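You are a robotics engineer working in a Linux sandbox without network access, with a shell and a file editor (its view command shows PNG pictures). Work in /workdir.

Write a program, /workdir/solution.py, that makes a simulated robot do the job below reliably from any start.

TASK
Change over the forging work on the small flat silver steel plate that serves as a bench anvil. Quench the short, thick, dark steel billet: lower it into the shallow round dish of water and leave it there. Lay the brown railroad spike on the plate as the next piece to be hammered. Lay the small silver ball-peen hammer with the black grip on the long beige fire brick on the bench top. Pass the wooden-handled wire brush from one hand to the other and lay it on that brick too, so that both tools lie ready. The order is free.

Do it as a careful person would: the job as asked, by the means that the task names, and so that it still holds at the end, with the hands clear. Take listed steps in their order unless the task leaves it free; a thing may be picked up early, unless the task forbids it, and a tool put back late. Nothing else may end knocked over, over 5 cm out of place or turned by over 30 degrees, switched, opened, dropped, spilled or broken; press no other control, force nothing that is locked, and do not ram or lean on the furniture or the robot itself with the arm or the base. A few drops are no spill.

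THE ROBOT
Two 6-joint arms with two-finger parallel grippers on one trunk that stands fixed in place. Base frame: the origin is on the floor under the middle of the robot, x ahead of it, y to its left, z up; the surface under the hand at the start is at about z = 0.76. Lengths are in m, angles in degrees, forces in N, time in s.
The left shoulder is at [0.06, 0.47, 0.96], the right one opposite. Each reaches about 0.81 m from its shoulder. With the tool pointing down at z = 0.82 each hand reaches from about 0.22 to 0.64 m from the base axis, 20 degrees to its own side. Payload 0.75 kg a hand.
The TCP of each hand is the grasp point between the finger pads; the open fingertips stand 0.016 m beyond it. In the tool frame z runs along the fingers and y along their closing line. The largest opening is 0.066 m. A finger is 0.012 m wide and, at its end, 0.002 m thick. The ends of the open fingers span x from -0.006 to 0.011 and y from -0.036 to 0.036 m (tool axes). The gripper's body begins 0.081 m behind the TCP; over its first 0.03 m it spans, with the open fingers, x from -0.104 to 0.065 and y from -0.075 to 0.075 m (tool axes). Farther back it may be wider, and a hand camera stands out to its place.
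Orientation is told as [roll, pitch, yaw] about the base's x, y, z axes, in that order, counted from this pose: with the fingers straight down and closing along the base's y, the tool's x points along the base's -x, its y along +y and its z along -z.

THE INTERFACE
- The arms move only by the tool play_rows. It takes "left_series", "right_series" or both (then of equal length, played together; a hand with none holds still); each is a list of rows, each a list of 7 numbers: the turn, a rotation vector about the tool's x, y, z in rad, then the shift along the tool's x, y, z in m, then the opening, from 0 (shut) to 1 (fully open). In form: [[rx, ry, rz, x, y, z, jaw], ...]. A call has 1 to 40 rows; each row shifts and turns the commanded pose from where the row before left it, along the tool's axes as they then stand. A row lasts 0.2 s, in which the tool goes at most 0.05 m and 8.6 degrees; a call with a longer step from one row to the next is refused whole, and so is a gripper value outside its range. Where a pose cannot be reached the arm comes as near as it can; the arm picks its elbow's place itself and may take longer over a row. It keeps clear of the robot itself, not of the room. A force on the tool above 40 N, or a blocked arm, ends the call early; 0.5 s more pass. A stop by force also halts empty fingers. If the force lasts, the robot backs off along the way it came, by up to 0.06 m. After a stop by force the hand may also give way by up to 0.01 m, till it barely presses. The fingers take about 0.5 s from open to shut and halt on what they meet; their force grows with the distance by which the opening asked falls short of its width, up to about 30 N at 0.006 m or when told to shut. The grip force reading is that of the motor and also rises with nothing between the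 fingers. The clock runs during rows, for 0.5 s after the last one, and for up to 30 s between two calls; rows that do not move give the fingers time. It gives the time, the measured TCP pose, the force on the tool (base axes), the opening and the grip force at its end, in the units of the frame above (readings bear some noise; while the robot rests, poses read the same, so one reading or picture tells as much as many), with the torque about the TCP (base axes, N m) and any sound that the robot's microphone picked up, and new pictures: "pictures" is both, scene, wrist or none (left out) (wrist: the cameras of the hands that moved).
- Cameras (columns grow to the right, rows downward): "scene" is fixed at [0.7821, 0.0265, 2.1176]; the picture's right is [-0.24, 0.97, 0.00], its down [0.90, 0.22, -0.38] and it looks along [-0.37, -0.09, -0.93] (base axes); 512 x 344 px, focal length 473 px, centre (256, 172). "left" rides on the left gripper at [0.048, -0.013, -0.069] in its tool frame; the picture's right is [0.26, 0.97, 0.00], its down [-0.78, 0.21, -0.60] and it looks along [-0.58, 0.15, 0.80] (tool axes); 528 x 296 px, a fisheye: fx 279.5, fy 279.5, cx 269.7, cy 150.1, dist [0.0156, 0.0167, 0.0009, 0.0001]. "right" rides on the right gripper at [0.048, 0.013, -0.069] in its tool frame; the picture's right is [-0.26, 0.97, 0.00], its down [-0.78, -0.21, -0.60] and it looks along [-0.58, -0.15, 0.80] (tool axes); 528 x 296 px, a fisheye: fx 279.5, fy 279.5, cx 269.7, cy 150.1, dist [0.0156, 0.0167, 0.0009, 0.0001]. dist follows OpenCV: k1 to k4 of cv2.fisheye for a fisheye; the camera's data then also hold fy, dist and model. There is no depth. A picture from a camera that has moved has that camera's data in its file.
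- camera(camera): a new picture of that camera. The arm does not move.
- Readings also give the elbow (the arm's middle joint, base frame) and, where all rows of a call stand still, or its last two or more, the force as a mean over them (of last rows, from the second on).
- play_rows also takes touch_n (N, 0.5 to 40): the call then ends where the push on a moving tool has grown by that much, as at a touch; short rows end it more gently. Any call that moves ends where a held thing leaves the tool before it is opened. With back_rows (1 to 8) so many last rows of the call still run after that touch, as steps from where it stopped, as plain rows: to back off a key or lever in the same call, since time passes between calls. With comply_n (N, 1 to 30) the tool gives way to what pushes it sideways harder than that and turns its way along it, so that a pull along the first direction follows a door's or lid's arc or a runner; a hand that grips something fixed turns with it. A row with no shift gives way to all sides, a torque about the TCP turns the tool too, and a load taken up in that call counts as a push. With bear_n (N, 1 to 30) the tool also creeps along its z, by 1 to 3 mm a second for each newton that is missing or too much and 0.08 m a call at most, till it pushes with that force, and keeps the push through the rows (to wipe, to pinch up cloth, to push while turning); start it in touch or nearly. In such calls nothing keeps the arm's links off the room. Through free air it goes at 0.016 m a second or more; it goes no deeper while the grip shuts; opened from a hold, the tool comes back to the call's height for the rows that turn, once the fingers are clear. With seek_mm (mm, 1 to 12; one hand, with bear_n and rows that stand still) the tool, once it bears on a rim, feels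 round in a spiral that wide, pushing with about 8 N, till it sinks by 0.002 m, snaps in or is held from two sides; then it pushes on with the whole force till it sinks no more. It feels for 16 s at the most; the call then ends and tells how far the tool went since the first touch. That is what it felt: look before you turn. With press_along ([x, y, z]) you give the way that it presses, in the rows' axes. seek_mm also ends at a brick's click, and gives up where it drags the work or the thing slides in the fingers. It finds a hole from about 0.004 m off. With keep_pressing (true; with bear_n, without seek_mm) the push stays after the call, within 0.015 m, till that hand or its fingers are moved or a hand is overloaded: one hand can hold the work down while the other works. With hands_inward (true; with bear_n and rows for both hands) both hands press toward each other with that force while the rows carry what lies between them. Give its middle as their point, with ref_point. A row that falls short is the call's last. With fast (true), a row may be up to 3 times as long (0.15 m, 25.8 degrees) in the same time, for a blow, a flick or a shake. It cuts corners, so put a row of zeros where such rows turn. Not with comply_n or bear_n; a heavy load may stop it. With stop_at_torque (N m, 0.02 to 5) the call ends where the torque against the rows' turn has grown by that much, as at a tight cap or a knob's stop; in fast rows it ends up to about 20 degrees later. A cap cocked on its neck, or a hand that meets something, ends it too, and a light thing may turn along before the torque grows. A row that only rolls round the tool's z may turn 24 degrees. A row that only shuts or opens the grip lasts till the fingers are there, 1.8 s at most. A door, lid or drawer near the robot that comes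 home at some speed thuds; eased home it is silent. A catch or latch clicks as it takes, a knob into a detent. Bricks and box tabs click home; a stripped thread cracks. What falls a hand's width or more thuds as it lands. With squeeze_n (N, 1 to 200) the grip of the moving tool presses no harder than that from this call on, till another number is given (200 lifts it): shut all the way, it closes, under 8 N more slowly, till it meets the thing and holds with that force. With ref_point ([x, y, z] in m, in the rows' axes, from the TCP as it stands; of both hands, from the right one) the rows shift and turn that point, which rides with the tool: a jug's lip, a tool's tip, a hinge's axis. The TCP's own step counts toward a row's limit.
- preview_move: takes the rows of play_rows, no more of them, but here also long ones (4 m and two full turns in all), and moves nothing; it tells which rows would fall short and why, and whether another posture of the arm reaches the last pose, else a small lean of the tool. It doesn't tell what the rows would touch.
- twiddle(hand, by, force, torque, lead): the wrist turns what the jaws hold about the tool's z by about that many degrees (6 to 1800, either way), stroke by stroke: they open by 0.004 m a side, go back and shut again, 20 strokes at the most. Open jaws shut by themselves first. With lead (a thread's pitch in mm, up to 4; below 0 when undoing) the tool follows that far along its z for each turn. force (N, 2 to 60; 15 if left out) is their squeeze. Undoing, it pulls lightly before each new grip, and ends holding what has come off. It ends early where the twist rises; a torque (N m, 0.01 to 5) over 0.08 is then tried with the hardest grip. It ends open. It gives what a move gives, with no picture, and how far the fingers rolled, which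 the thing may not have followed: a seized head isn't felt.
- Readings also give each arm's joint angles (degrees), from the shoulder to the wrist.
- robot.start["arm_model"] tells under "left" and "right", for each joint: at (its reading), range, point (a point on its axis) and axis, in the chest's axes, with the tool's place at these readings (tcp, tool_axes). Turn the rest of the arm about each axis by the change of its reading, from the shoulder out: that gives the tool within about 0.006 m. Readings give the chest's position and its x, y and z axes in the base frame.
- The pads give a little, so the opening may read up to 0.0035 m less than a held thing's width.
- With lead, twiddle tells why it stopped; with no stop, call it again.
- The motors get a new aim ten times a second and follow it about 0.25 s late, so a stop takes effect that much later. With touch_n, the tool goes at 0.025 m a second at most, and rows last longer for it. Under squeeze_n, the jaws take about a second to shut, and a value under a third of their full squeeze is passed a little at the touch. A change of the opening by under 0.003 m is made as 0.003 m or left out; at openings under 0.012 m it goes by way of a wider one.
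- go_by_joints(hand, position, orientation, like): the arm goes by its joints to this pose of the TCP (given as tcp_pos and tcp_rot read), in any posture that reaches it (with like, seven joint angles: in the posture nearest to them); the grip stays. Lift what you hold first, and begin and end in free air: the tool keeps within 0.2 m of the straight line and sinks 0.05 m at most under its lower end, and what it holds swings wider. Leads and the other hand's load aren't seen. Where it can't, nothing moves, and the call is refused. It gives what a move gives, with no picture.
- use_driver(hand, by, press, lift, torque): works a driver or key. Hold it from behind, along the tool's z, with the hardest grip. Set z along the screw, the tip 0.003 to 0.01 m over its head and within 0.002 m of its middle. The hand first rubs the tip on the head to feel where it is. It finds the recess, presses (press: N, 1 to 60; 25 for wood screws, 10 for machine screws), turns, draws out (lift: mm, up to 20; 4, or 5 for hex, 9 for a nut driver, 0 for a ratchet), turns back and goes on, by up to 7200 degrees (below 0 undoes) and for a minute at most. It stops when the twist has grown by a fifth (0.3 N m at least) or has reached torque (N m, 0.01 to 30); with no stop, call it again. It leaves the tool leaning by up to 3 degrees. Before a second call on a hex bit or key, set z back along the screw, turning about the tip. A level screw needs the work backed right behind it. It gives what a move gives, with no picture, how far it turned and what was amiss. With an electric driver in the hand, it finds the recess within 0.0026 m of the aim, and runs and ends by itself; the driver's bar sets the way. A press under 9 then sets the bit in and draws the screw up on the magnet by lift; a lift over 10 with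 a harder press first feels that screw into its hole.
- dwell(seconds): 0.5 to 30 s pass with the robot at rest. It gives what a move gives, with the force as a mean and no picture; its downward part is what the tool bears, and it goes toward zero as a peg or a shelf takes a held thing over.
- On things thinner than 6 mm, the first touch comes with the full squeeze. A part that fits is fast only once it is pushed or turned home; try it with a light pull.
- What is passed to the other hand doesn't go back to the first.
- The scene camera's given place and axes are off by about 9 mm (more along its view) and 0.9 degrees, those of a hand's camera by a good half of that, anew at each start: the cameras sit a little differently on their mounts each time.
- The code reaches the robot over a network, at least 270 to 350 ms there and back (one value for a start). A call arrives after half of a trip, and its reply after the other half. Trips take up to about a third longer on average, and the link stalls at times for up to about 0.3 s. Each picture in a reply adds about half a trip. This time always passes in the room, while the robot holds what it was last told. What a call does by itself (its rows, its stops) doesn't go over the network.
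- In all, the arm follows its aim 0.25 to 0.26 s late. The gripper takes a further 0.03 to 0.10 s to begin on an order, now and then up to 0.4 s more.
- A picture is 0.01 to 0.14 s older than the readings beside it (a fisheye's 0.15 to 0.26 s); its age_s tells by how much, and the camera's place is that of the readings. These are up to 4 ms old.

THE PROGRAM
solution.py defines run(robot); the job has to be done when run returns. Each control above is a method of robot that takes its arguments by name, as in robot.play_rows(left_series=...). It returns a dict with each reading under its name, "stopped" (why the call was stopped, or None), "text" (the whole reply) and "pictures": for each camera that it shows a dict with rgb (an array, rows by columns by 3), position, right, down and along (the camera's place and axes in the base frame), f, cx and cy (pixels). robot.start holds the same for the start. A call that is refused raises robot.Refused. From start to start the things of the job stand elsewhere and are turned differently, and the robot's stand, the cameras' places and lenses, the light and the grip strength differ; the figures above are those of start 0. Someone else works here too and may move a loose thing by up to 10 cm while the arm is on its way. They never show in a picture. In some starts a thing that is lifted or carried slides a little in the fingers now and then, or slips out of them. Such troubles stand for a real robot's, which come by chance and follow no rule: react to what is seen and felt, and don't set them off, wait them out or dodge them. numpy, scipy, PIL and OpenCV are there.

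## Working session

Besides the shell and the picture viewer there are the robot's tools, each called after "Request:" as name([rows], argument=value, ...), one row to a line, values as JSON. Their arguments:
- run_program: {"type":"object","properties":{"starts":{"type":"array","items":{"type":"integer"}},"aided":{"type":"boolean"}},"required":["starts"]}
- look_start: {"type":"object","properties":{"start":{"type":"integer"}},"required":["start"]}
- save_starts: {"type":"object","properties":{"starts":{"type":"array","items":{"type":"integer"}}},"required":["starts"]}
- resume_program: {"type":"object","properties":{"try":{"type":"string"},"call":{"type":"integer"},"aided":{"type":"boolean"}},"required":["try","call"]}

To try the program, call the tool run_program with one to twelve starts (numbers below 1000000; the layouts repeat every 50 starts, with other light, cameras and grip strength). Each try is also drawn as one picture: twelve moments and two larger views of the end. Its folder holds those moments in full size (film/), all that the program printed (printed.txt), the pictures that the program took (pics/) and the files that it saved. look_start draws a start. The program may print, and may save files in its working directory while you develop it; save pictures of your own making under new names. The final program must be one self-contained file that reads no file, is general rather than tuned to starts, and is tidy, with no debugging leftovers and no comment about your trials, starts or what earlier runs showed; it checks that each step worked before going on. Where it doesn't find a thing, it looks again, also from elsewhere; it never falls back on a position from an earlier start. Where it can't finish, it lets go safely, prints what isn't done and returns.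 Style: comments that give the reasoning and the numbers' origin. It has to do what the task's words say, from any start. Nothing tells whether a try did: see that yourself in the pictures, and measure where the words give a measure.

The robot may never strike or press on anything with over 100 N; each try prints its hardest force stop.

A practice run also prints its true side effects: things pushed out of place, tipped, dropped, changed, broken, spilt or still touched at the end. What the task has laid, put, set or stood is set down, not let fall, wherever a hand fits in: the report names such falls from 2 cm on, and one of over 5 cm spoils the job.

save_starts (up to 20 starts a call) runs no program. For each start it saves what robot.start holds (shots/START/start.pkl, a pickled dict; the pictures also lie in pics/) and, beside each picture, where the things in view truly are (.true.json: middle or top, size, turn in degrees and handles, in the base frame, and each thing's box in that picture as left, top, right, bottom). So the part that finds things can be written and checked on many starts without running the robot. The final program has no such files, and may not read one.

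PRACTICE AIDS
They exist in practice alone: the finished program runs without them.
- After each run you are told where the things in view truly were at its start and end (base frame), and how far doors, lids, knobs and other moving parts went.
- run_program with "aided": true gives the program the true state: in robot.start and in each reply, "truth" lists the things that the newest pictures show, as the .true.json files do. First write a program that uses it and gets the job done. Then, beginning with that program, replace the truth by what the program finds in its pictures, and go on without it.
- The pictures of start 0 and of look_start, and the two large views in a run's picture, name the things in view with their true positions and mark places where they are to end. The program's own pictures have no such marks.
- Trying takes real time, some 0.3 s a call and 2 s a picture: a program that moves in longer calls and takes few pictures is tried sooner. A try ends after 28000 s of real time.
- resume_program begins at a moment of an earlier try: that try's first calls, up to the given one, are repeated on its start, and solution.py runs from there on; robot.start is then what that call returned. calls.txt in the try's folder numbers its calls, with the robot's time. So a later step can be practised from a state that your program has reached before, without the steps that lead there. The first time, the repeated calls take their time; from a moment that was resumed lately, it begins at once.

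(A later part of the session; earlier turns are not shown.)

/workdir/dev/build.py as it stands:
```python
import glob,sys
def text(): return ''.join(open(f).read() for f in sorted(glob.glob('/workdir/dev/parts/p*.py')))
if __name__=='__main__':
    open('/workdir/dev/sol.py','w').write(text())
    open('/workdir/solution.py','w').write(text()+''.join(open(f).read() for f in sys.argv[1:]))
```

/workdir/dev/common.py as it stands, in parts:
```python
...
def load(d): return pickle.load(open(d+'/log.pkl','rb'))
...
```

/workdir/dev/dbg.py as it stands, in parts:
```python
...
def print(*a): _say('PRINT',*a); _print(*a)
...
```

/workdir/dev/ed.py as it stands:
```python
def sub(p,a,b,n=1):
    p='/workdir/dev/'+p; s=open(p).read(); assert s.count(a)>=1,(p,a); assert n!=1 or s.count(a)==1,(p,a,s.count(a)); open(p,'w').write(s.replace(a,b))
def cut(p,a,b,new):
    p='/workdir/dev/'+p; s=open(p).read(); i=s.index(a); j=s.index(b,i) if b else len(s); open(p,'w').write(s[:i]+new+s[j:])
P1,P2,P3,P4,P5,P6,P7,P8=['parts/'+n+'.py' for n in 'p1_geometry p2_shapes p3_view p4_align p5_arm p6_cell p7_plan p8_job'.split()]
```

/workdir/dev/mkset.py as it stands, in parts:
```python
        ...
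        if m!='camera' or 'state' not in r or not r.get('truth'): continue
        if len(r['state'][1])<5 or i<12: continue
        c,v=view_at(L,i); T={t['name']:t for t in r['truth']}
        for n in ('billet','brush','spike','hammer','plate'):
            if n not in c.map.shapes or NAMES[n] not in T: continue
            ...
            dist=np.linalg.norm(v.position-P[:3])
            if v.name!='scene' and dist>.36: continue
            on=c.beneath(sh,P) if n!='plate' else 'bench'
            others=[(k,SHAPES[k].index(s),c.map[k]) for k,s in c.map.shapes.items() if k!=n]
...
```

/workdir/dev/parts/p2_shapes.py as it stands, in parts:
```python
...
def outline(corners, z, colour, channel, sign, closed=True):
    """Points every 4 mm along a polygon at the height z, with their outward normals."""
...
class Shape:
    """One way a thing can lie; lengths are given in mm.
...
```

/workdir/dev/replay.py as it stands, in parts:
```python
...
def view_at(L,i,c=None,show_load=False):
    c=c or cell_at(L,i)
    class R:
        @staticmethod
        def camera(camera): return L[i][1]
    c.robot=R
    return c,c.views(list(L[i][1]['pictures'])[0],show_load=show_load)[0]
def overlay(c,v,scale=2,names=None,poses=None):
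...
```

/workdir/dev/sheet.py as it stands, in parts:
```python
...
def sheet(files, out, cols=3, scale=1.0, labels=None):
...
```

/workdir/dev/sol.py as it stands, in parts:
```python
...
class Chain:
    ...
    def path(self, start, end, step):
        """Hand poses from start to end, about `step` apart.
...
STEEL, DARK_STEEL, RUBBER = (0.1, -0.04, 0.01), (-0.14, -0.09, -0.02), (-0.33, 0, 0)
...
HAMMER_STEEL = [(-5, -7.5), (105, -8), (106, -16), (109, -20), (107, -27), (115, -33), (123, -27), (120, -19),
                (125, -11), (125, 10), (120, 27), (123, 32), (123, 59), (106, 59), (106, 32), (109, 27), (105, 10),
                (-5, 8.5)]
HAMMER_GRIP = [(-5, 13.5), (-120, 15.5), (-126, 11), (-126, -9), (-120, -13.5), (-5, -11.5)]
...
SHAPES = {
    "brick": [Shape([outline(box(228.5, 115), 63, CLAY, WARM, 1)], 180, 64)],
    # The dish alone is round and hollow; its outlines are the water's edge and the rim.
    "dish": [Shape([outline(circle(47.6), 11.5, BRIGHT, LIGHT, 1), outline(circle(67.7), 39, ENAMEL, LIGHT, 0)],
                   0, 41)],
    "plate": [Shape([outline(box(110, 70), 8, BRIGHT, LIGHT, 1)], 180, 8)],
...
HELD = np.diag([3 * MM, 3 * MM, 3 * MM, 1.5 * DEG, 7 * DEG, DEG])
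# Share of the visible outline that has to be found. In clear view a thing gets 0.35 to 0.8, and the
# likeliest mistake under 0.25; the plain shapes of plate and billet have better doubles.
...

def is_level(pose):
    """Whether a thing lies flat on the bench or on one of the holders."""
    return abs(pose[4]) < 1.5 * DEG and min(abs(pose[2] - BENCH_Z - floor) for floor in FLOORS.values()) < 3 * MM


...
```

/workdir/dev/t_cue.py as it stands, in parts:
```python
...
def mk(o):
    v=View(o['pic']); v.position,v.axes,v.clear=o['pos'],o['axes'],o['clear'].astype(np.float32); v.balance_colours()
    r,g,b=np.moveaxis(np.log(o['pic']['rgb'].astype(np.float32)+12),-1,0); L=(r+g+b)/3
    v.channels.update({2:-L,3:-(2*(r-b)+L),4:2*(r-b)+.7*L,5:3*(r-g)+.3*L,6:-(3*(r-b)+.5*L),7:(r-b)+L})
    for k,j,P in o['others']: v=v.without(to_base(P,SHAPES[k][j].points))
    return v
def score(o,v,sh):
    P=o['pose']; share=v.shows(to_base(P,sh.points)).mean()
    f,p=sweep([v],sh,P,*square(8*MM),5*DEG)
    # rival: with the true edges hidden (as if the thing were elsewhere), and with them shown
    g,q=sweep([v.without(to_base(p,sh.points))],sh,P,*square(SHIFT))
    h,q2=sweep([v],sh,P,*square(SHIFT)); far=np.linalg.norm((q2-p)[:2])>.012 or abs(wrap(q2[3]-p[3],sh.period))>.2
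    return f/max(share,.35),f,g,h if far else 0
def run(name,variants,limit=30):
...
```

```bash
cd /workdir/dev && sed -i "s/for n in ('billet','brush','spike','hammer','plate'):/for n in ('billet','brush','spike','hammer','plate','brick','dish'):/; s/if n!='plate' else 'bench'/if n in GOALS else 'bench'/; s/ or i<12: continue/: continue/; s/if v.name!='scene' and dist>.36: continue/if v.name!='scene' and dist>.3: continue/" mkset.py && python3 mkset.py /tmp/set.pkl 012 013 >/dev/null; cat > t_cue4.py <<'E'
import t_cue
from t_cue import *
t_cue.S=[o for o in S if o['k']==0 and (o['cam']=='scene' or np.linalg.norm(o['pos']-o['pose'][:3])<.27)]
if sys.argv[1]=='h':
    H=lambda a,b: Shape([outline(HAMMER_STEEL,14.5,STEEL,a,0),outline(HAMMER_GRIP,14,RUBBER,b,0,closed=False)],360,24)
    run('hammer',{'LL':H(0,0),'WL':H(1,0),'WW':H(1,1)},22)
else:
    run('brick',{'now':SHAPES['brick'][0]},60)
    run('dish',{'now':SHAPES['dish'][0]},60)
    for o in t_cue.S:
        if o['name']=='brush' and o['cam']=='hand':
            s=score(o,mk(o),SHAPES['brush'][0]); print(o['run'],o['i'],o['on'],np.round(s,2).tolist())
E
python3 t_cue4.py h > /tmp/a.txt 2>&1 & sleep 2; cd /workdir/dev; python3 t_cue4.py b > /tmp/b.txt 2>&1; wait; cat /tmp/a.txt /tmp/b.txt
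```

```text
('bench', 'hand') 22
   LL         true min 0.29 p10 0.55 med 0.58 | rival med 0.15 max 0.27 | ratio min 1.36 p10 2.02 | beaten 0
   WL         true min 0.27 p10 0.52 med 0.54 | rival med 0.15 max 0.27 | ratio min 1.21 p10 1.94 | beaten 0
   WW         true min 0.30 p10 0.52 med 0.54 | rival med 0.15 max 0.28 | ratio min 1.35 p10 1.88 | beaten 0
('bench', 'scene') 1
   LL         true min 0.49 p10 0.49 med 0.49 | rival med 0.21 max 0.21 | ratio min 2.36 p10 2.36 | beaten 0
   WL         true min 0.47 p10 0.47 med 0.47 | rival med 0.21 max 0.21 | ratio min 2.29 p10 2.29 | beaten 0
   WW         true min 0.46 p10 0.46 med 0.46 | rival med 0.21 max 0.21 | ratio min 2.22 p10 2.22 | beaten 0
('brick', 'hand') 1
   LL         true min 0.57 p10 0.57 med 0.57 | rival med 0.14 max 0.14 | ratio min 2.13 p10 2.13 | beaten 0
   WL         true min 0.57 p10 0.57 med 0.57 | rival med 0.16 max 0.16 | ratio min 1.98 p10 1.98 | beaten 0
   WW         true min 0.59 p10 0.59 med 0.59 | rival med 0.16 max 0.16 | ratio min 2.07 p10 2.07 | beaten 0
('brick', 'scene') 22
   LL         true min 0.24 p10 0.26 med 0.32 | rival med 0.17 max 0.20 | ratio min 1.34 p10 1.47 | beaten 0
   WL         true min 0.22 p10 0.27 med 0.37 | rival med 0.18 max 0.21 | ratio min 1.18 p10 1.28 | beaten 0
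   WW         true min 0.26 p10 0.28 med 0.37 | rival med 0.18 max 0.21 | ratio min 1.28 p10 1.45 | beaten 0
('bench', 'scene') 60
   now        true min 0.54 p10 0.70 med 0.84 | rival med 0.11 max 0.20 | ratio min 2.04 p10 3.88 | beaten 0
/workdir/dev/sol.py:40: RuntimeWarning: invalid value encountered in scalar remainder
  return (angle + period / 2) % period - period / 2
('bench', 'hand') 2
   now        true min 0.12 p10 0.13 med 0.13 | rival med 0.06 max 0.06 | ratio min 1.34 p10 1.42 | beaten 0
('bench', 'scene') 60
   now        true min 0.65 p10 0.68 med 0.76 | rival med 0.15 max 0.22 | ratio min 3.51 p10 4.21 | beaten 0
012_start15 44 bench [0.63, 0.49, 0.14, 0.0]
012_start35 52 bench [0.73, 0.5, 0.23, 0.54]
012_start4 69 bench [0.67, 0.54, 0.22, 0.58]
012_start4 91 bench [0.31, 0.26, 0.34, 0.34]
012_start4 99 bench [0.32, 0.27, 0.33, 0.33]
013_start50 46 bench [0.63, 0.54, 0.1, 0.55]
013_start56 43 bench [0.31, 0.3, 0.05, 0.0]
013_start60 37 bench [0.56, 0.35, 0.1, 0.0]
013_start67 53 bench [0.6, 0.6, 0.2, 0.62]
013_start80 53 bench [0.65, 0.56, 0.24, 0.0]
013_start80 104 brick [0.52, 0.31, 0.21, 0.0]
013_start80 116 brick [0.15, 0.12, 0.11, 0.27]
013_start80 126 brick [0.17, 0.14, 0.06, 0.24]
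013_start87 45 bench [0.52, 0.52, 0.15, 0.55]
```

```bash
cd /workdir/dev && grep -h "PRINT\|SOUND\|left the tool" ../runs/012*/trace.txt | cut -c1-150 | sort | uniq -c | head -20; cut -c1-170 ../runs/012_start4/trace.txt | sed -n '/ 4[0-9] t/,/10[5-9] t/p' | head -70; cat > t_a.py <<'E'
from replay import *
ims=[];lab=[]
L=load('../runs/012_start4')
for i in (69,91,99):
    c,v=view_at(L,i); ims.append(overlay(c,v,1.5,['brush'])); lab.append(str(i))
L=load('../runs/013_start56')
c,v=view_at(L,43); ims.append(overlay(c,v,1.5,['brush'])); lab.append('56:43')
sheet(ims,'a.png',cols=2,scale=1,labels=lab)
E
python3 t_a.py
```

```text
      1  33 t70 PRINT Trouble: the hammer doesn't come to rest on the brick.
      1  74 t147 PRINT Trouble: the brush has slipped out of the left hand.
      1  74 t147 STOP stopped in row 9 (left hand): the held thing left the tool; the commanded pose is now the measured one
      1 106 t212 PRINT Trouble: the left hand is held up.
 40 t80     held right hammer [551 -219 857 -10 1 2] true [0.557, -0.213, 0.849] 169.0 91 [0.836, 0.862] w 0.0206
 41 t82     held right hammer [550 -222 845 -10 -0 0] true [0.557, -0.214, 0.842] 170.0 92 [0.829, 0.855] w 0.0206
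 42 t84     held right hammer [550 -223 838 -10 -0 0] true [0.558, -0.213, 0.836] 170.0 92 [0.823, 0.849] w 0.0206
 43 t86     held right hammer [550 -223 832 -10 -0 -0] true [0.559, -0.213, 0.835] 170.0 91 [0.822, 0.849] w 0.0206
 43 t86   land 0.843 -> 0.00677
 46 t95 > survey
 47 t0   still hammer (scene) True found 0.33 share 1.00 [551 -222 824 -10 0 0] [555 -224 824 350 0 0]
 47 t0 > transfer brush
 47 t0   best_pass left right -> (2.51,left,[100 0 37 180 35 0],0.009)
 59 t0   seems_moved brush True [(147, 0.0)]
 59 t0   best_pass left right -> (1.99,left,[100 0 37 180 35 0],0.009)
 63 t0   still brush (left) False found 0.59 share 1.00 [309 146 760 84 0 0] [369 78 760 90 0 0]
 63 t0   search brush (left) True shape0 [369 78 760 90 0 0] last 0.55
 63 t0   best_pass left right -> (1.6,left,[100 0 37 180 35 0],0.009)
 69 t0   seems_moved brush False [(149, 0.52)]
 69 t0 > grasp left brush [100 0 37 180 35 0]
 71 t140 > hand_over left right
 72 t142     held left brush [371 79 760 90 -0 0] true [0.366, 0.081, 0.799] 90.0 2 [0.777, 0.821] w 0.0294
 73 t144     held left brush [365 85 778 90 2 2] true [0.368, 0.076, 0.819] 89.0 1 [0.797, 0.841] w 0.0294
 74 t147 STOP stopped in row 9 (left hand): the held thing left the tool; the commanded pose is now the measured one
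 74 t147     held left brush [369 80 798 90 0 0] true [0.41, -0.031, 0.783] 90.0 13 [0.733, 0.833] w 0.0294
 74 t147 PRINT Trouble: the brush has slipped out of the left hand.
 77 t155 > survey
 78 t0   still hammer (scene) True found 0.32 share 1.00 [553 -221 824 -11 -0 -0] [553 -221 824 350 0 0]
 78 t0   search brush (scene) True shape0 [400 -56 760 95 0 0] last 0.29
 78 t0 > transfer brush
 78 t0   best_pass left right -> (3.24,left,[100 0 37 180 35 0],0.009)
 80 t0   still brush (left) False found 0.49 share 0.84 [401 -58 760 95 0 0] [399 -28 760 92 0 0]
 80 t0   search brush (left) True shape0 [399 -28 760 92 0 0] last 0.22
 80 t0   best_pass left right -> (1.72,left,[100 0 37 180 35 0],0.009)
 82 t0   best_pass left right -> (2.54,left,[100 0 37 180 35 0],0.009)
 84 t0   still brush (left) False found 0.48 share 1.00 [399 -45 760 93 0 0] [401 -61 760 92 0 0]
 84 t0   search brush (left) True shape0 [401 -59 760 92 0 0] last 0.20
 84 t0   best_pass left right -> (3.17,left,[100 0 37 180 35 0],0.009)
 91 t0   seems_moved brush True [(146, 0.17)]
 91 t0   best_pass left right -> (2.93,left,[100 0 37 180 35 0],0.009)
 99 t0 > grasp left brush [100 0 37 180 35 0]
101 t195 > hand_over left right
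102 t198     held left brush [400 -51 760 93 0 -0] true [0.396, -0.032, 0.827] 92.0 33 [0.736, 0.917] w 0.0253
103 t199     held left brush [394 -43 839 93 3 2] true [0.404, -0.039, 0.859] 94.0 32 [0.772, 0.946] w 0.0252
104 t202     held left brush [402 -49 872 93 0 0] true [0.399, -0.13, 0.882] 92.0 31 [0.796, 0.967] w 0.0252
105 t204     held left brush [395 -140 896 90 -1 -2] true [0.4, -0.138, 0.812] 91.0 27 [0.734, 0.89] w 0.0252
```

View /workdir/dev/a.png

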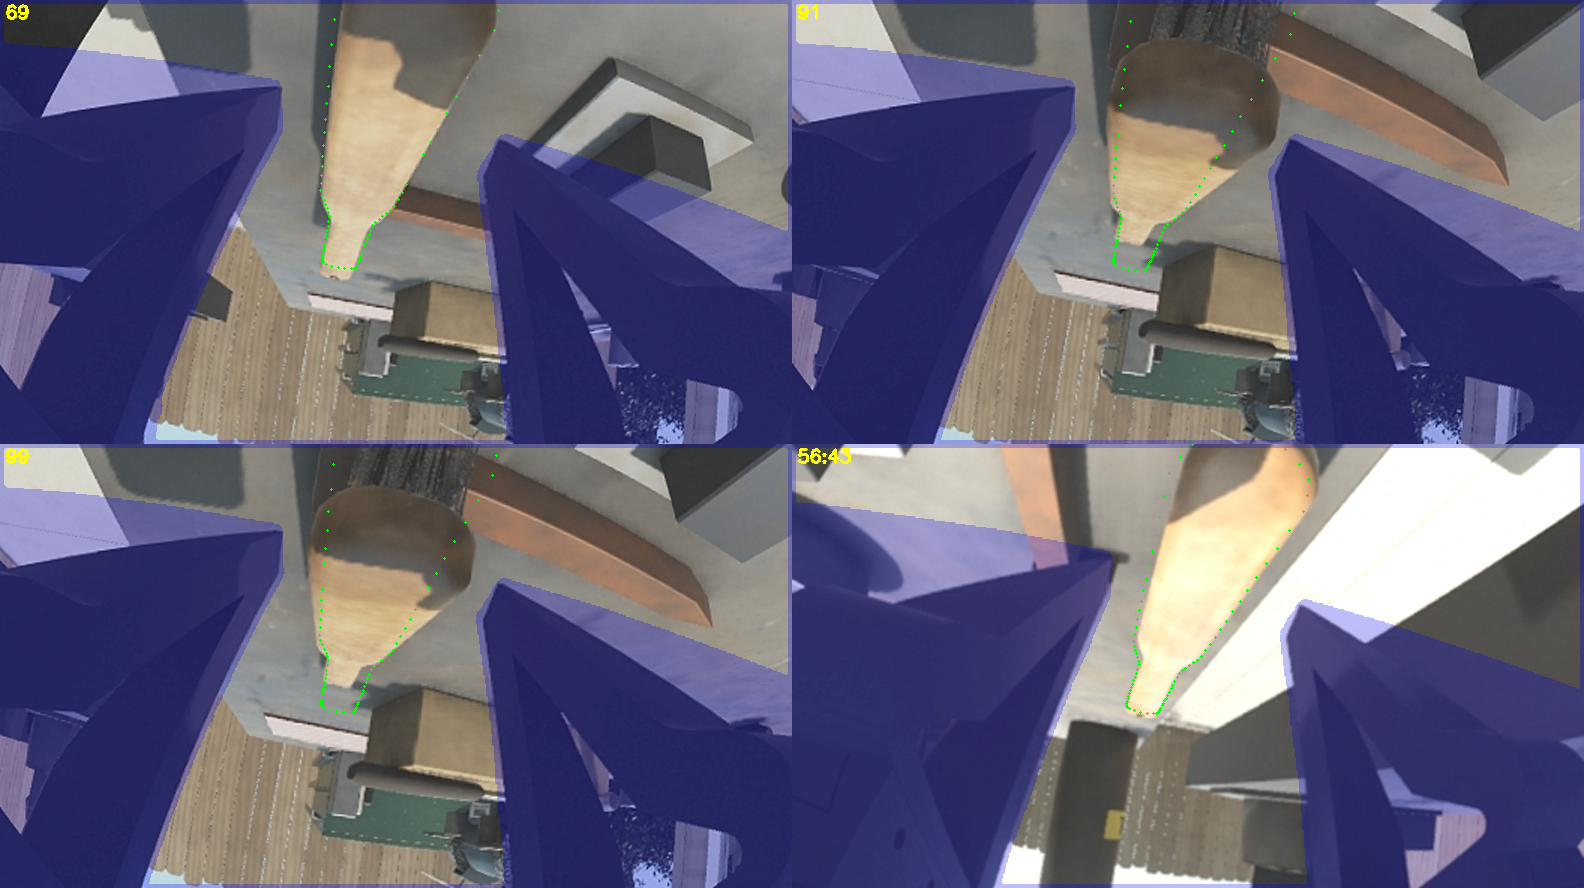

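```bash
cd /workdir/dev && cat > edit6.py <<'E'
from ed import *
cut(P6,"# Share of the visible outline","def is_level",'''# Share of the visible outline that has to be found: midway between what each thing gets in clear
# view (0.4 to 0.85) and what its likeliest double gets (0.1 to 0.3).
CONVINCING = {"brick": 0.36, "dish": 0.36, "plate": 0.42, "billet": 0.36, "spike": 0.27, "hammer": 0.28, "brush": 0.35}


''')
E
python3 edit6.py; python3 build.py dbg.py; python3 -c "import sys; sys.path.insert(0,'/workdir'); import solution"
```

```text
(no output)
```

Request:
run_program(starts=[52,66,75,80,13,17,19,23,27,37,62,31], aided=true)

```text
start 52: the program ran to its end; ended at 799 s after 371 calls; force stops 3, the hardest at 40 N; side effects: wire brush was let fall 4 cm into its place; picture: runs/016_start52/film.png
truly, at the start (base frame, m): steel billet middle [0.42, -0.03, 0.779], turned -90.0 degrees; flux dish middle [0.425, 0.22, 0.781], turned 7.0 degrees; railroad spike middle [0.335, -0.031, 0.768], turned -93.0 degrees; steel plate middle [0.42, -0.03, 0.764], turned -90.0 degrees; ball-peen hammer middle [0.31, -0.344, 0.77], turned -90.0 degrees; large fire brick middle [0.55, -0.313, 0.792], turned -21.0 degrees; wire brush middle [0.27, 0.1, 0.78], turned -90.0 degrees; right bench drawer middle [0.378, -0.37, 0.644], slid to 0.0 (shut 0.0, open 0.33)
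truly, at the end (base frame, m): steel billet middle [0.428, 0.218, 0.775], turned -59.0 degrees; flux dish middle [0.427, 0.219, 0.781], turned 8.0 degrees; railroad spike middle [0.434, -0.023, 0.776], turned -91.0 degrees; steel plate middle [0.423, -0.03, 0.764], turned -91.0 degrees; ball-peen hammer middle [0.571, -0.319, 0.831], turned 120.0 degrees; large fire brick middle [0.55, -0.313, 0.792], turned -21.0 degrees; wire brush middle [0.48, -0.515, 0.774], turned 142.0 degrees
truly, parts that move: right bench drawer slides from 0 (shut) to 330 (open) mm: 0 at the start, 0 to 0 on the way, 0 at the end; wrench jaw slides from -12 (shut) to 30 (open) mm: -0 at the start, -0 to -0 on the way, -0 at the end; wrench nut turns from -1080 (shut) to 2700 (open) degrees: -0 at the start, -0 to -0 on the way, -0 at the end; box jaw tongs rein turns from -7 (shut) to 28 (open) degrees: -0.1 at the start, -0.1 to -0.1 on the way, -0.1 at the end; left bench drawer slides from 0 (shut) to 330 (open) mm: 0 at the start, 0 to 0 on the way, 0 at the end; grinder switch turns from -22 (shut) to 22 (open) degrees: -22 at the start, -22 to -22 on the way, -22 at the end; grinding wheel turns from 0 (shut) to 360 (open) degrees: 0 at the start, 0 to 0 on the way, 0 at the end
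Trouble: the fingers haven't closed on the brush.
Trouble: the brush doesn't lie still.
Trouble: the fingers haven't closed on the brush.
Trouble: the fingers haven't closed on the brush.
Trouble: the fingers haven't closed on the brush.
Trouble: the fingers don't get round the brush.
Trouble: the fingers haven't closed on the spike.
Not done: the brush isn't seen to lie on the brick.

start 66: the program ran to its end; ended at 313 s after 153 calls; force stops 0; side effects: none; picture: runs/016_start66/film.png
truly, at the start (base frame, m): steel billet middle [0.42, -0.08, 0.779], turned -90.0 degrees; flux dish middle [0.46, 0.179, 0.781], turned 164.0 degrees; railroad spike middle [0.292, -0.168, 0.768], turned 39.0 degrees; steel plate middle [0.42, -0.08, 0.764], turned -90.0 degrees; ball-peen hammer middle [0.31, -0.394, 0.77], turned -90.0 degrees; large fire brick middle [0.544, -0.322, 0.792], turned -79.0 degrees; wire brush middle [0.249, 0.102, 0.78], turned -89.0 degrees; pipe wrench middle [0.728, 0.065, 0.773], turned -90.0 degrees
truly, at the end (base frame, m): steel billet middle [0.463, 0.177, 0.775], turned -103.0 degrees; flux dish middle [0.462, 0.177, 0.781], turned 164.0 degrees; railroad spike middle [0.416, -0.082, 0.776], turned 90.0 degrees; steel plate middle [0.42, -0.08, 0.764], turned -90.0 degrees; ball-peen hammer middle [0.522, -0.352, 0.833], turned -80.0 degrees; large fire brick middle [0.544, -0.322, 0.792], turned -79.0 degrees; wire brush middle [0.582, -0.294, 0.844], turned -81.0 degrees; steel lid middle [0.305, 0.575, 1.113], turned -90.0 degrees; oil quench can middle [0.305, 0.575, 0.93], turned -80.0 degrees
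truly, parts that move: right bench drawer slides from 0 (shut) to 330 (open) mm: 0 at the start, 0 to 0 on the way, 0 at the end; wrench jaw slides from -12 (shut) to 30 (open) mm: -0 at the start, -0 to -0 on the way, -0 at the end; wrench nut turns from -1080 (shut) to 2700 (open) degrees: -0 at the start, -0 to -0 on the way, -0 at the end; box jaw tongs rein turns from -7 (shut) to 28 (open) degrees: -0.1 at the start, -0.1 to -0.1 on the way, -0.1 at the end; left bench drawer slides from 0 (shut) to 330 (open) mm: 0 at the start, 0 to 0 on the way, 0 at the end; igniter button slides from 0 (shut) to 8 (open) mm: -0 at the start, -0 to -0 on the way, -0 at the end

start 75: the program ran to its end; ended at 399 s after 185 calls; force stops 0; side effects: none; picture: runs/016_start75/film.png
truly, at the start (base frame, m): steel billet middle [0.42, -0.03, 0.779], turned -90.0 degrees; flux dish middle [0.421, 0.201, 0.781], turned -113.0 degrees; railroad spike middle [0.342, -0.121, 0.768], turned 84.0 degrees; steel plate middle [0.42, -0.03, 0.764], turned -90.0 degrees; ball-peen hammer middle [0.31, -0.344, 0.77], turned -90.0 degrees; large fire brick middle [0.558, -0.231, 0.792], turned -38.0 degrees; wire brush middle [0.254, 0.222, 0.78], turned -92.0 degrees
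truly, at the end (base frame, m): steel billet middle [0.425, 0.198, 0.775], turned -61.0 degrees; flux dish middle [0.424, 0.198, 0.781], turned -113.0 degrees; railroad spike middle [0.416, -0.031, 0.776], turned 89.0 degrees; steel plate middle [0.42, -0.03, 0.764], turned -90.0 degrees; ball-peen hammer middle [0.564, -0.274, 0.833], turned -39.0 degrees; large fire brick middle [0.558, -0.231, 0.792], turned -38.0 degrees; wire brush middle [0.562, -0.196, 0.844], turned -37.0 degrees
truly, parts that move: right bench drawer slides from 0 (shut) to 330 (open) mm: 0 at the start, 0 to 0 on the way, 0 at the end; wrench jaw slides from -12 (shut) to 30 (open) mm: -0 at the start, -0 to -0 on the way, -0 at the end; wrench nut turns from -1080 (shut) to 2700 (open) degrees: -0 at the start, -0 to -0 on the way, -0 at the end; box jaw tongs rein turns from -7 (shut) to 28 (open) degrees: -0.1 at the start, -0.1 to -0.1 on the way, -0.1 at the end; left bench drawer slides from 0 (shut) to 330 (open) mm: 0 at the start, 0 to 0 on the way, 0 at the end

start 80: the program ran to its end; ended at 314 s after 151 calls; force stops 0; side effects: none; picture: runs/016_start80/film.png
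truly, at the start (base frame, m): steel billet middle [0.42, -0.08, 0.779], turned -90.0 degrees; flux dish middle [0.399, 0.085, 0.781], turned -14.0 degrees; railroad spike middle [0.337, -0.101, 0.768], turned -90.0 degrees; steel plate middle [0.42, -0.08, 0.764], turned -90.0 degrees; ball-peen hammer middle [0.31, -0.394, 0.77], turned -90.0 degrees; large fire brick middle [0.488, -0.289, 0.792], turned 128.0 degrees; wire brush middle [0.267, 0.15, 0.78], turned 89.0 degrees
truly, at the end (base frame, m): steel billet middle [0.402, 0.081, 0.775], turned -75.0 degrees; flux dish middle [0.401, 0.082, 0.781], turned -14.0 degrees; railroad spike middle [0.416, -0.085, 0.776], turned 83.0 degrees; steel plate middle [0.419, -0.08, 0.764], turned -90.0 degrees; ball-peen hammer middle [0.48, -0.333, 0.833], turned -53.0 degrees; large fire brick middle [0.488, -0.289, 0.792], turned 128.0 degrees; wire brush middle [0.504, -0.256, 0.844], turned -51.0 degrees; oil quench can middle [0.305, 0.575, 0.93], turned -80.0 degrees
truly, parts that move: right bench drawer slides from 0 (shut) to 330 (open) mm: 0 at the start, 0 to 0 on the way, 0 at the end; wrench jaw slides from -12 (shut) to 30 (open) mm: -0 at the start, -0 to -0 on the way, -0 at the end; wrench nut turns from -1080 (shut) to 2700 (open) degrees: -0 at the start, -0 to -0 on the way, -0 at the end; box jaw tongs rein turns from -7 (shut) to 28 (open) degrees: -0.1 at the start, -0.1 to -0.1 on the way, -0.1 at the end; left bench drawer slides from 0 (shut) to 330 (open) mm: 0 at the start, 0 to 0 on the way, 0 at the end

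start 13: the program ran to its end; ended at 297 s after 153 calls; force stops 0; side effects: none; picture: runs/016_start13/film.png
truly, at the start (base frame, m): steel billet middle [0.42, -0.03, 0.779], turned -90.0 degrees; flux dish middle [0.498, 0.13, 0.781], turned -76.0 degrees; railroad spike middle [0.337, -0.051, 0.768], turned -90.0 degrees; steel plate middle [0.42, -0.03, 0.764], turned -90.0 degrees; ball-peen hammer middle [0.31, -0.344, 0.77], turned -90.0 degrees; large fire brick middle [0.496, -0.296, 0.792], turned -117.0 degrees; wire brush middle [0.27, 0.1, 0.78], turned -90.0 degrees; pipe wrench middle [0.728, 0.115, 0.773], turned -90.0 degrees
truly, at the end (base frame, m): steel billet middle [0.5, 0.128, 0.775], turned -74.0 degrees; flux dish middle [0.5, 0.128, 0.781], turned -76.0 degrees; railroad spike middle [0.43, -0.022, 0.776], turned -91.0 degrees; steel plate middle [0.421, -0.029, 0.764], turned -90.0 degrees; ball-peen hammer middle [0.455, -0.307, 0.833], turned -118.0 degrees; large fire brick middle [0.496, -0.296, 0.792], turned -117.0 degrees; wire brush middle [0.538, -0.296, 0.844], turned -118.0 degrees
truly, parts that move: right bench drawer slides from 0 (shut) to 330 (open) mm: 0 at the start, 0 to 0 on the way, 0 at the end; wrench jaw slides from -12 (shut) to 30 (open) mm: -0 at the start, -0 to -0 on the way, -0 at the end; wrench nut turns from -1080 (shut) to 2700 (open) degrees: -0 at the start, -0 to -0 on the way, -0 at the end; box jaw tongs rein turns from -7 (shut) to 28 (open) degrees: -0.1 at the start, -0.1 to -0.1 on the way, -0.1 at the end; left bench drawer slides from 0 (shut) to 330 (open) mm: 0 at the start, 0 to 0 on the way, 0 at the end

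start 17: the program ran to its end; ended at 312 s after 155 calls; force stops 1, the hardest at 40 N; side effects: none; picture: runs/016_start17/film.png
truly, at the start (base frame, m): steel billet middle [0.42, -0.03, 0.779], turned -90.0 degrees; flux dish middle [0.515, 0.14, 0.781], turned -111.0 degrees; railroad spike middle [0.288, -0.13, 0.768], turned 32.0 degrees; steel plate middle [0.42, -0.03, 0.764], turned -90.0 degrees; ball-peen hammer middle [0.31, -0.344, 0.77], turned -90.0 degrees; large fire brick middle [0.514, -0.314, 0.792], turned 9.0 degrees; wire brush middle [0.265, 0.183, 0.78], turned 84.0 degrees; pipe wrench middle [0.728, 0.115, 0.773], turned -90.0 degrees
truly, at the end (base frame, m): steel billet middle [0.518, 0.139, 0.775], turned -75.0 degrees; flux dish middle [0.516, 0.139, 0.781], turned -111.0 degrees; railroad spike middle [0.418, -0.031, 0.776], turned 89.0 degrees; steel plate middle [0.421, -0.03, 0.764], turned -90.0 degrees; ball-peen hammer middle [0.487, -0.282, 0.833], turned -172.0 degrees; large fire brick middle [0.514, -0.314, 0.792], turned 9.0 degrees; wire brush middle [0.506, -0.349, 0.844], turned 10.0 degrees
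truly, parts that move: right bench drawer slides from 0 (shut) to 330 (open) mm: 0 at the start, 0 to 0 on the way, 0 at the end; wrench jaw slides from -12 (shut) to 30 (open) mm: -0 at the start, -0 to -0 on the way, -0 at the end; wrench nut turns from -1080 (shut) to 2700 (open) degrees: -0 at the start, -0 to -0 on the way, -0 at the end; box jaw tongs rein turns from -7 (shut) to 28 (open) degrees: -0.1 at the start, -0.1 to -0.1 on the way, -0.1 at the end; left bench drawer slides from 0 (shut) to 330 (open) mm: 0 at the start, 0 to 0 on the way, 0 at the end; grinder switch turns from -22 (shut) to 22 (open) degrees: -22 at the start, -22 to -22 on the way, -22 at the end

start 19: the program ran to its end; ended at 394 s after 195 calls; force stops 0; side effects: none; picture: runs/016_start19/film.png
truly, at the start (base frame, m): steel billet middle [0.42, -0.03, 0.779], turned -90.0 degrees; flux dish middle [0.59, 0.129, 0.781], turned -180.0 degrees; railroad spike middle [0.317, -0.134, 0.768], turned -2.0 degrees; steel plate middle [0.42, -0.03, 0.764], turned -90.0 degrees; ball-peen hammer middle [0.31, -0.344, 0.77], turned -90.0 degrees; large fire brick middle [0.567, -0.216, 0.792], turned 80.0 degrees; wire brush middle [0.27, 0.1, 0.78], turned -90.0 degrees
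truly, at the end (base frame, m): steel billet middle [0.592, 0.13, 0.775], turned -30.0 degrees; flux dish middle [0.592, 0.128, 0.781], turned -180.0 degrees; railroad spike middle [0.415, -0.031, 0.776], turned 90.0 degrees; steel plate middle [0.419, -0.03, 0.764], turned -90.0 degrees; ball-peen hammer middle [0.53, -0.234, 0.833], turned -101.0 degrees; large fire brick middle [0.567, -0.216, 0.792], turned 80.0 degrees; wire brush middle [0.607, -0.202, 0.844], turned -100.0 degrees
truly, parts that move: right bench drawer slides from 0 (shut) to 330 (open) mm: 0 at the start, 0 to 0 on the way, 0 at the end; wrench jaw slides from -12 (shut) to 30 (open) mm: -0 at the start, -0 to -0 on the way, -0 at the end; wrench nut turns from -1080 (shut) to 2700 (open) degrees: -0 at the start, -0 to -0 on the way, -0 at the end; box jaw tongs rein turns from -7 (shut) to 28 (open) degrees: -0.1 at the start, -0.1 to -0.1 on the way, -0.1 at the end; left bench drawer slides from 0 (shut) to 330 (open) mm: 0 at the start, 0 to 0 on the way, 0 at the end
Trouble: the brush has slipped out of the left hand.

start 23: the program ran to its end; ended at 337 s after 166 calls; force stops 0; side effects: none; picture: runs/016_start23/film.png
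truly, at the start (base frame, m): steel billet middle [0.47, -0.08, 0.779], turned -90.0 degrees; flux dish middle [0.582, 0.094, 0.781], turned -102.0 degrees; railroad spike middle [0.387, -0.101, 0.768], turned -90.0 degrees; steel plate middle [0.47, -0.08, 0.764], turned -90.0 degrees; ball-peen hammer middle [0.36, -0.394, 0.77], turned -90.0 degrees; large fire brick middle [0.595, -0.303, 0.792], turned 35.0 degrees; wire brush middle [0.313, 0.082, 0.78], turned -87.0 degrees; left bench drawer middle [0.428, 0.36, 0.644], slid to 0.0 (shut 0.0, open 0.33)
truly, at the end (base frame, m): steel billet middle [0.583, 0.092, 0.775], turned -32.0 degrees; flux dish middle [0.583, 0.093, 0.781], turned -101.0 degrees; railroad spike middle [0.478, -0.073, 0.776], turned -90.0 degrees; steel plate middle [0.47, -0.08, 0.764], turned -90.0 degrees; ball-peen hammer middle [0.556, -0.291, 0.833], turned -145.0 degrees; large fire brick middle [0.595, -0.303, 0.792], turned 35.0 degrees; wire brush middle [0.638, -0.317, 0.844], turned -146.0 degrees; steel lid middle [0.355, 0.575, 1.113], turned -90.0 degrees
truly, parts that move: left bench drawer slides from 0 (shut) to 330 (open) mm: 0 at the start, 0 to 0 on the way, 0 at the end; right bench drawer slides from 0 (shut) to 330 (open) mm: 0 at the start, 0 to 0 on the way, 0 at the end; wrench jaw slides from -12 (shut) to 30 (open) mm: -0 at the start, -0 to -0 on the way, -0 at the end; wrench nut turns from -1080 (shut) to 2700 (open) degrees: -0 at the start, -0 to -0 on the way, -0 at the end; box jaw tongs rein turns from -7 (shut) to 28 (open) degrees: -0.1 at the start, -0.1 to -0.1 on the way, -0.1 at the end

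start 27: the program ran to its end; ended at 311 s after 145 calls; force stops 0; side effects: none; picture: runs/016_start27/film.png
truly, at the start (base frame, m): steel billet middle [0.47, 0.02, 0.779], turned -90.0 degrees; flux dish middle [0.485, 0.272, 0.781], turned 132.0 degrees; railroad spike middle [0.391, 0.01, 0.768], turned -92.0 degrees; steel plate middle [0.47, 0.02, 0.764], turned -90.0 degrees; ball-peen hammer middle [0.36, -0.294, 0.77], turned -90.0 degrees; large fire brick middle [0.546, -0.178, 0.792], turned -16.0 degrees; wire brush middle [0.307, 0.14, 0.78], turned 100.0 degrees; left bench drawer middle [0.428, 0.46, 0.644], slid to 0.0 (shut 0.0, open 0.33); oil quench can middle [0.355, 0.675, 0.93], turned -80.0 degrees
truly, at the end (base frame, m): flux dish middle [0.486, 0.271, 0.781], turned 132.0 degrees; railroad spike middle [0.48, 0.021, 0.776], turned -89.0 degrees; steel plate middle [0.471, 0.02, 0.764], turned -90.0 degrees; ball-peen hammer middle [0.563, -0.22, 0.833], turned -17.0 degrees; large fire brick middle [0.546, -0.178, 0.792], turned -16.0 degrees; wire brush middle [0.529, -0.14, 0.844], turned -16.0 degrees
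truly, parts that move: left bench drawer slides from 0 (shut) to 330 (open) mm: 0 at the start, 0 to 0 on the way, 0 at the end; right bench drawer slides from 0 (shut) to 330 (open) mm: 0 at the start, 0 to 0 on the way, 0 at the end; wrench jaw slides from -12 (shut) to 30 (open) mm: -0 at the start, -0 to -0 on the way, -0 at the end; wrench nut turns from -1080 (shut) to 2700 (open) degrees: -0 at the start, -0 to -0 on the way, -0 at the end; box jaw tongs rein turns from -7 (shut) to 28 (open) degrees: -0.1 at the start, -0.1 to -0.1 on the way, -0.1 at the end

start 37: the program ran to its end; ended at 349 s after 167 calls; force stops 0; side effects: none; picture: runs/016_start37/film.png
truly, at the start (base frame, m): steel billet middle [0.47, -0.08, 0.779], turned -90.0 degrees; flux dish middle [0.573, 0.156, 0.781], turned -116.0 degrees; railroad spike middle [0.387, -0.101, 0.768], turned -90.0 degrees; steel plate middle [0.47, -0.08, 0.764], turned -90.0 degrees; ball-peen hammer middle [0.36, -0.394, 0.77], turned -90.0 degrees; large fire brick middle [0.588, -0.251, 0.792], turned -19.0 degrees; wire brush middle [0.313, 0.069, 0.78], turned 78.0 degrees; right bench drawer middle [0.428, -0.42, 0.644], slid to 0.0 (shut 0.0, open 0.33)
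truly, at the end (base frame, m): steel billet middle [0.578, 0.153, 0.775], turned -30.0 degrees; flux dish middle [0.577, 0.153, 0.781], turned -117.0 degrees; railroad spike middle [0.478, -0.073, 0.776], turned -91.0 degrees; steel plate middle [0.466, -0.08, 0.764], turned -90.0 degrees; ball-peen hammer middle [0.606, -0.293, 0.833], turned -20.0 degrees; large fire brick middle [0.588, -0.251, 0.792], turned -19.0 degrees; wire brush middle [0.588, -0.216, 0.844], turned -19.0 degrees; steel lid middle [0.355, 0.575, 1.113], turned -90.0 degrees
truly, parts that move: right bench drawer slides from 0 (shut) to 330 (open) mm: 0 at the start, 0 to 0 on the way, 0 at the end; wrench jaw slides from -12 (shut) to 30 (open) mm: -0 at the start, -0 to -0 on the way, -0 at the end; wrench nut turns from -1080 (shut) to 2700 (open) degrees: -0 at the start, -0 to -0 on the way, -0 at the end; box jaw tongs rein turns from -7 (shut) to 28 (open) degrees: -0.1 at the start, -0.1 to -0.1 on the way, -0.1 at the end; left bench drawer slides from 0 (shut) to 330 (open) mm: 0 at the start, 0 to 0 on the way, 0 at the end; forge door turns from 0 (shut) to 100 (open) degrees: 0 at the start, 0 to 0 on the way, 0 at the end

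start 62: the program ran to its end; ended at 531 s after 271 calls; force stops 24, the hardest at 49 N; side effects: none; picture: runs/016_start62/film.png
truly, at the start (base frame, m): steel billet middle [0.42, 0.07, 0.779], turned -90.0 degrees; flux dish middle [0.568, 0.27, 0.781], turned 145.0 degrees; railroad spike middle [0.337, 0.049, 0.768], turned -90.0 degrees; steel plate middle [0.42, 0.07, 0.764], turned -90.0 degrees; ball-peen hammer middle [0.31, -0.244, 0.77], turned -90.0 degrees; large fire brick middle [0.568, -0.246, 0.792], turned -92.0 degrees; wire brush middle [0.316, 0.307, 0.78], turned -40.0 degrees; right bench drawer middle [0.378, -0.27, 0.644], slid to 0.0 (shut 0.0, open 0.33); pipe wrench middle [0.728, 0.215, 0.773], turned -90.0 degrees
truly, at the end (base frame, m): flux dish middle [0.574, 0.266, 0.781], turned 145.0 degrees; railroad spike middle [0.431, 0.073, 0.776], turned -89.0 degrees; steel plate middle [0.42, 0.07, 0.764], turned -90.0 degrees; ball-peen hammer middle [0.539, -0.272, 0.833], turned -93.0 degrees; large fire brick middle [0.568, -0.246, 0.792], turned -92.0 degrees; wire brush middle [0.285, 0.287, 0.774], turned -51.0 degrees
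truly, parts that move: right bench drawer slides from 0 (shut) to 330 (open) mm: 0 at the start, 0 to 0 on the way, 0 at the end; wrench jaw slides from -12 (shut) to 30 (open) mm: -0 at the start, -0 to -0 on the way, -0 at the end; wrench nut turns from -1080 (shut) to 2700 (open) degrees: -0 at the start, -0 to -0 on the way, -0 at the end; left bench drawer slides from 0 (shut) to 330 (open) mm: 0 at the start, 0 to 0 on the way, 0 at the end; box jaw tongs rein turns from -7 (shut) to 28 (open) degrees: -0.1 at the start, -0.1 to -0.1 on the way, -0.1 at the end
Trouble: the brush has slipped out of the left hand.
Trouble: the left hand is held up.
Trouble: the left hand is held up.
Trouble: the left hand is held up.
Trouble: the left hand is held up.
Trouble: the left hand is held up.
Trouble: the left hand is held up.
Not done: the brush isn't seen to lie on the brick.

start 31: the program ran to its end; ended at 345 s after 170 calls; force stops 0; side effects: none; picture: runs/016_start31/film.png
truly, at the start (base frame, m): steel billet middle [0.42, -0.03, 0.779], turned -90.0 degrees; flux dish middle [0.415, 0.141, 0.781], turned 59.0 degrees; railroad spike middle [0.323, -0.058, 0.768], turned -78.0 degrees; steel plate middle [0.42, -0.03, 0.764], turned -90.0 degrees; ball-peen hammer middle [0.31, -0.344, 0.77], turned -90.0 degrees; large fire brick middle [0.504, -0.336, 0.792], turned -152.0 degrees; wire brush middle [0.258, 0.053, 0.78], turned 90.0 degrees; right bench drawer middle [0.378, -0.37, 0.644], slid to 0.0 (shut 0.0, open 0.33); hand file middle [0.715, -0.378, 0.769], turned -91.0 degrees
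truly, at the end (base frame, m): steel billet middle [0.416, 0.139, 0.775], turned -104.0 degrees; flux dish middle [0.417, 0.14, 0.781], turned 59.0 degrees; railroad spike middle [0.427, -0.022, 0.776], turned -91.0 degrees; steel plate middle [0.416, -0.031, 0.764], turned -90.0 degrees; ball-peen hammer middle [0.47, -0.318, 0.833], turned -154.0 degrees; large fire brick middle [0.504, -0.336, 0.792], turned -152.0 degrees; wire brush middle [0.51, -0.372, 0.844], turned 27.0 degrees
truly, parts that move: right bench drawer slides from 0 (shut) to 330 (open) mm: 0 at the start, 0 to 0 on the way, 0 at the end; wrench jaw slides from -12 (shut) to 30 (open) mm: -0 at the start, -0 to -0 on the way, -0 at the end; wrench nut turns from -1080 (shut) to 2700 (open) degrees: -0 at the start, -0 to -0 on the way, -0 at the end; box jaw tongs rein turns from -7 (shut) to 28 (open) degrees: -0.1 at the start, -0.1 to -0.1 on the way, -0.1 at the end; left bench drawer slides from 0 (shut) to 330 (open) mm: 0 at the start, 0 to 0 on the way, 0 at the end
Trouble: the brush has slipped out of the left hand.
```

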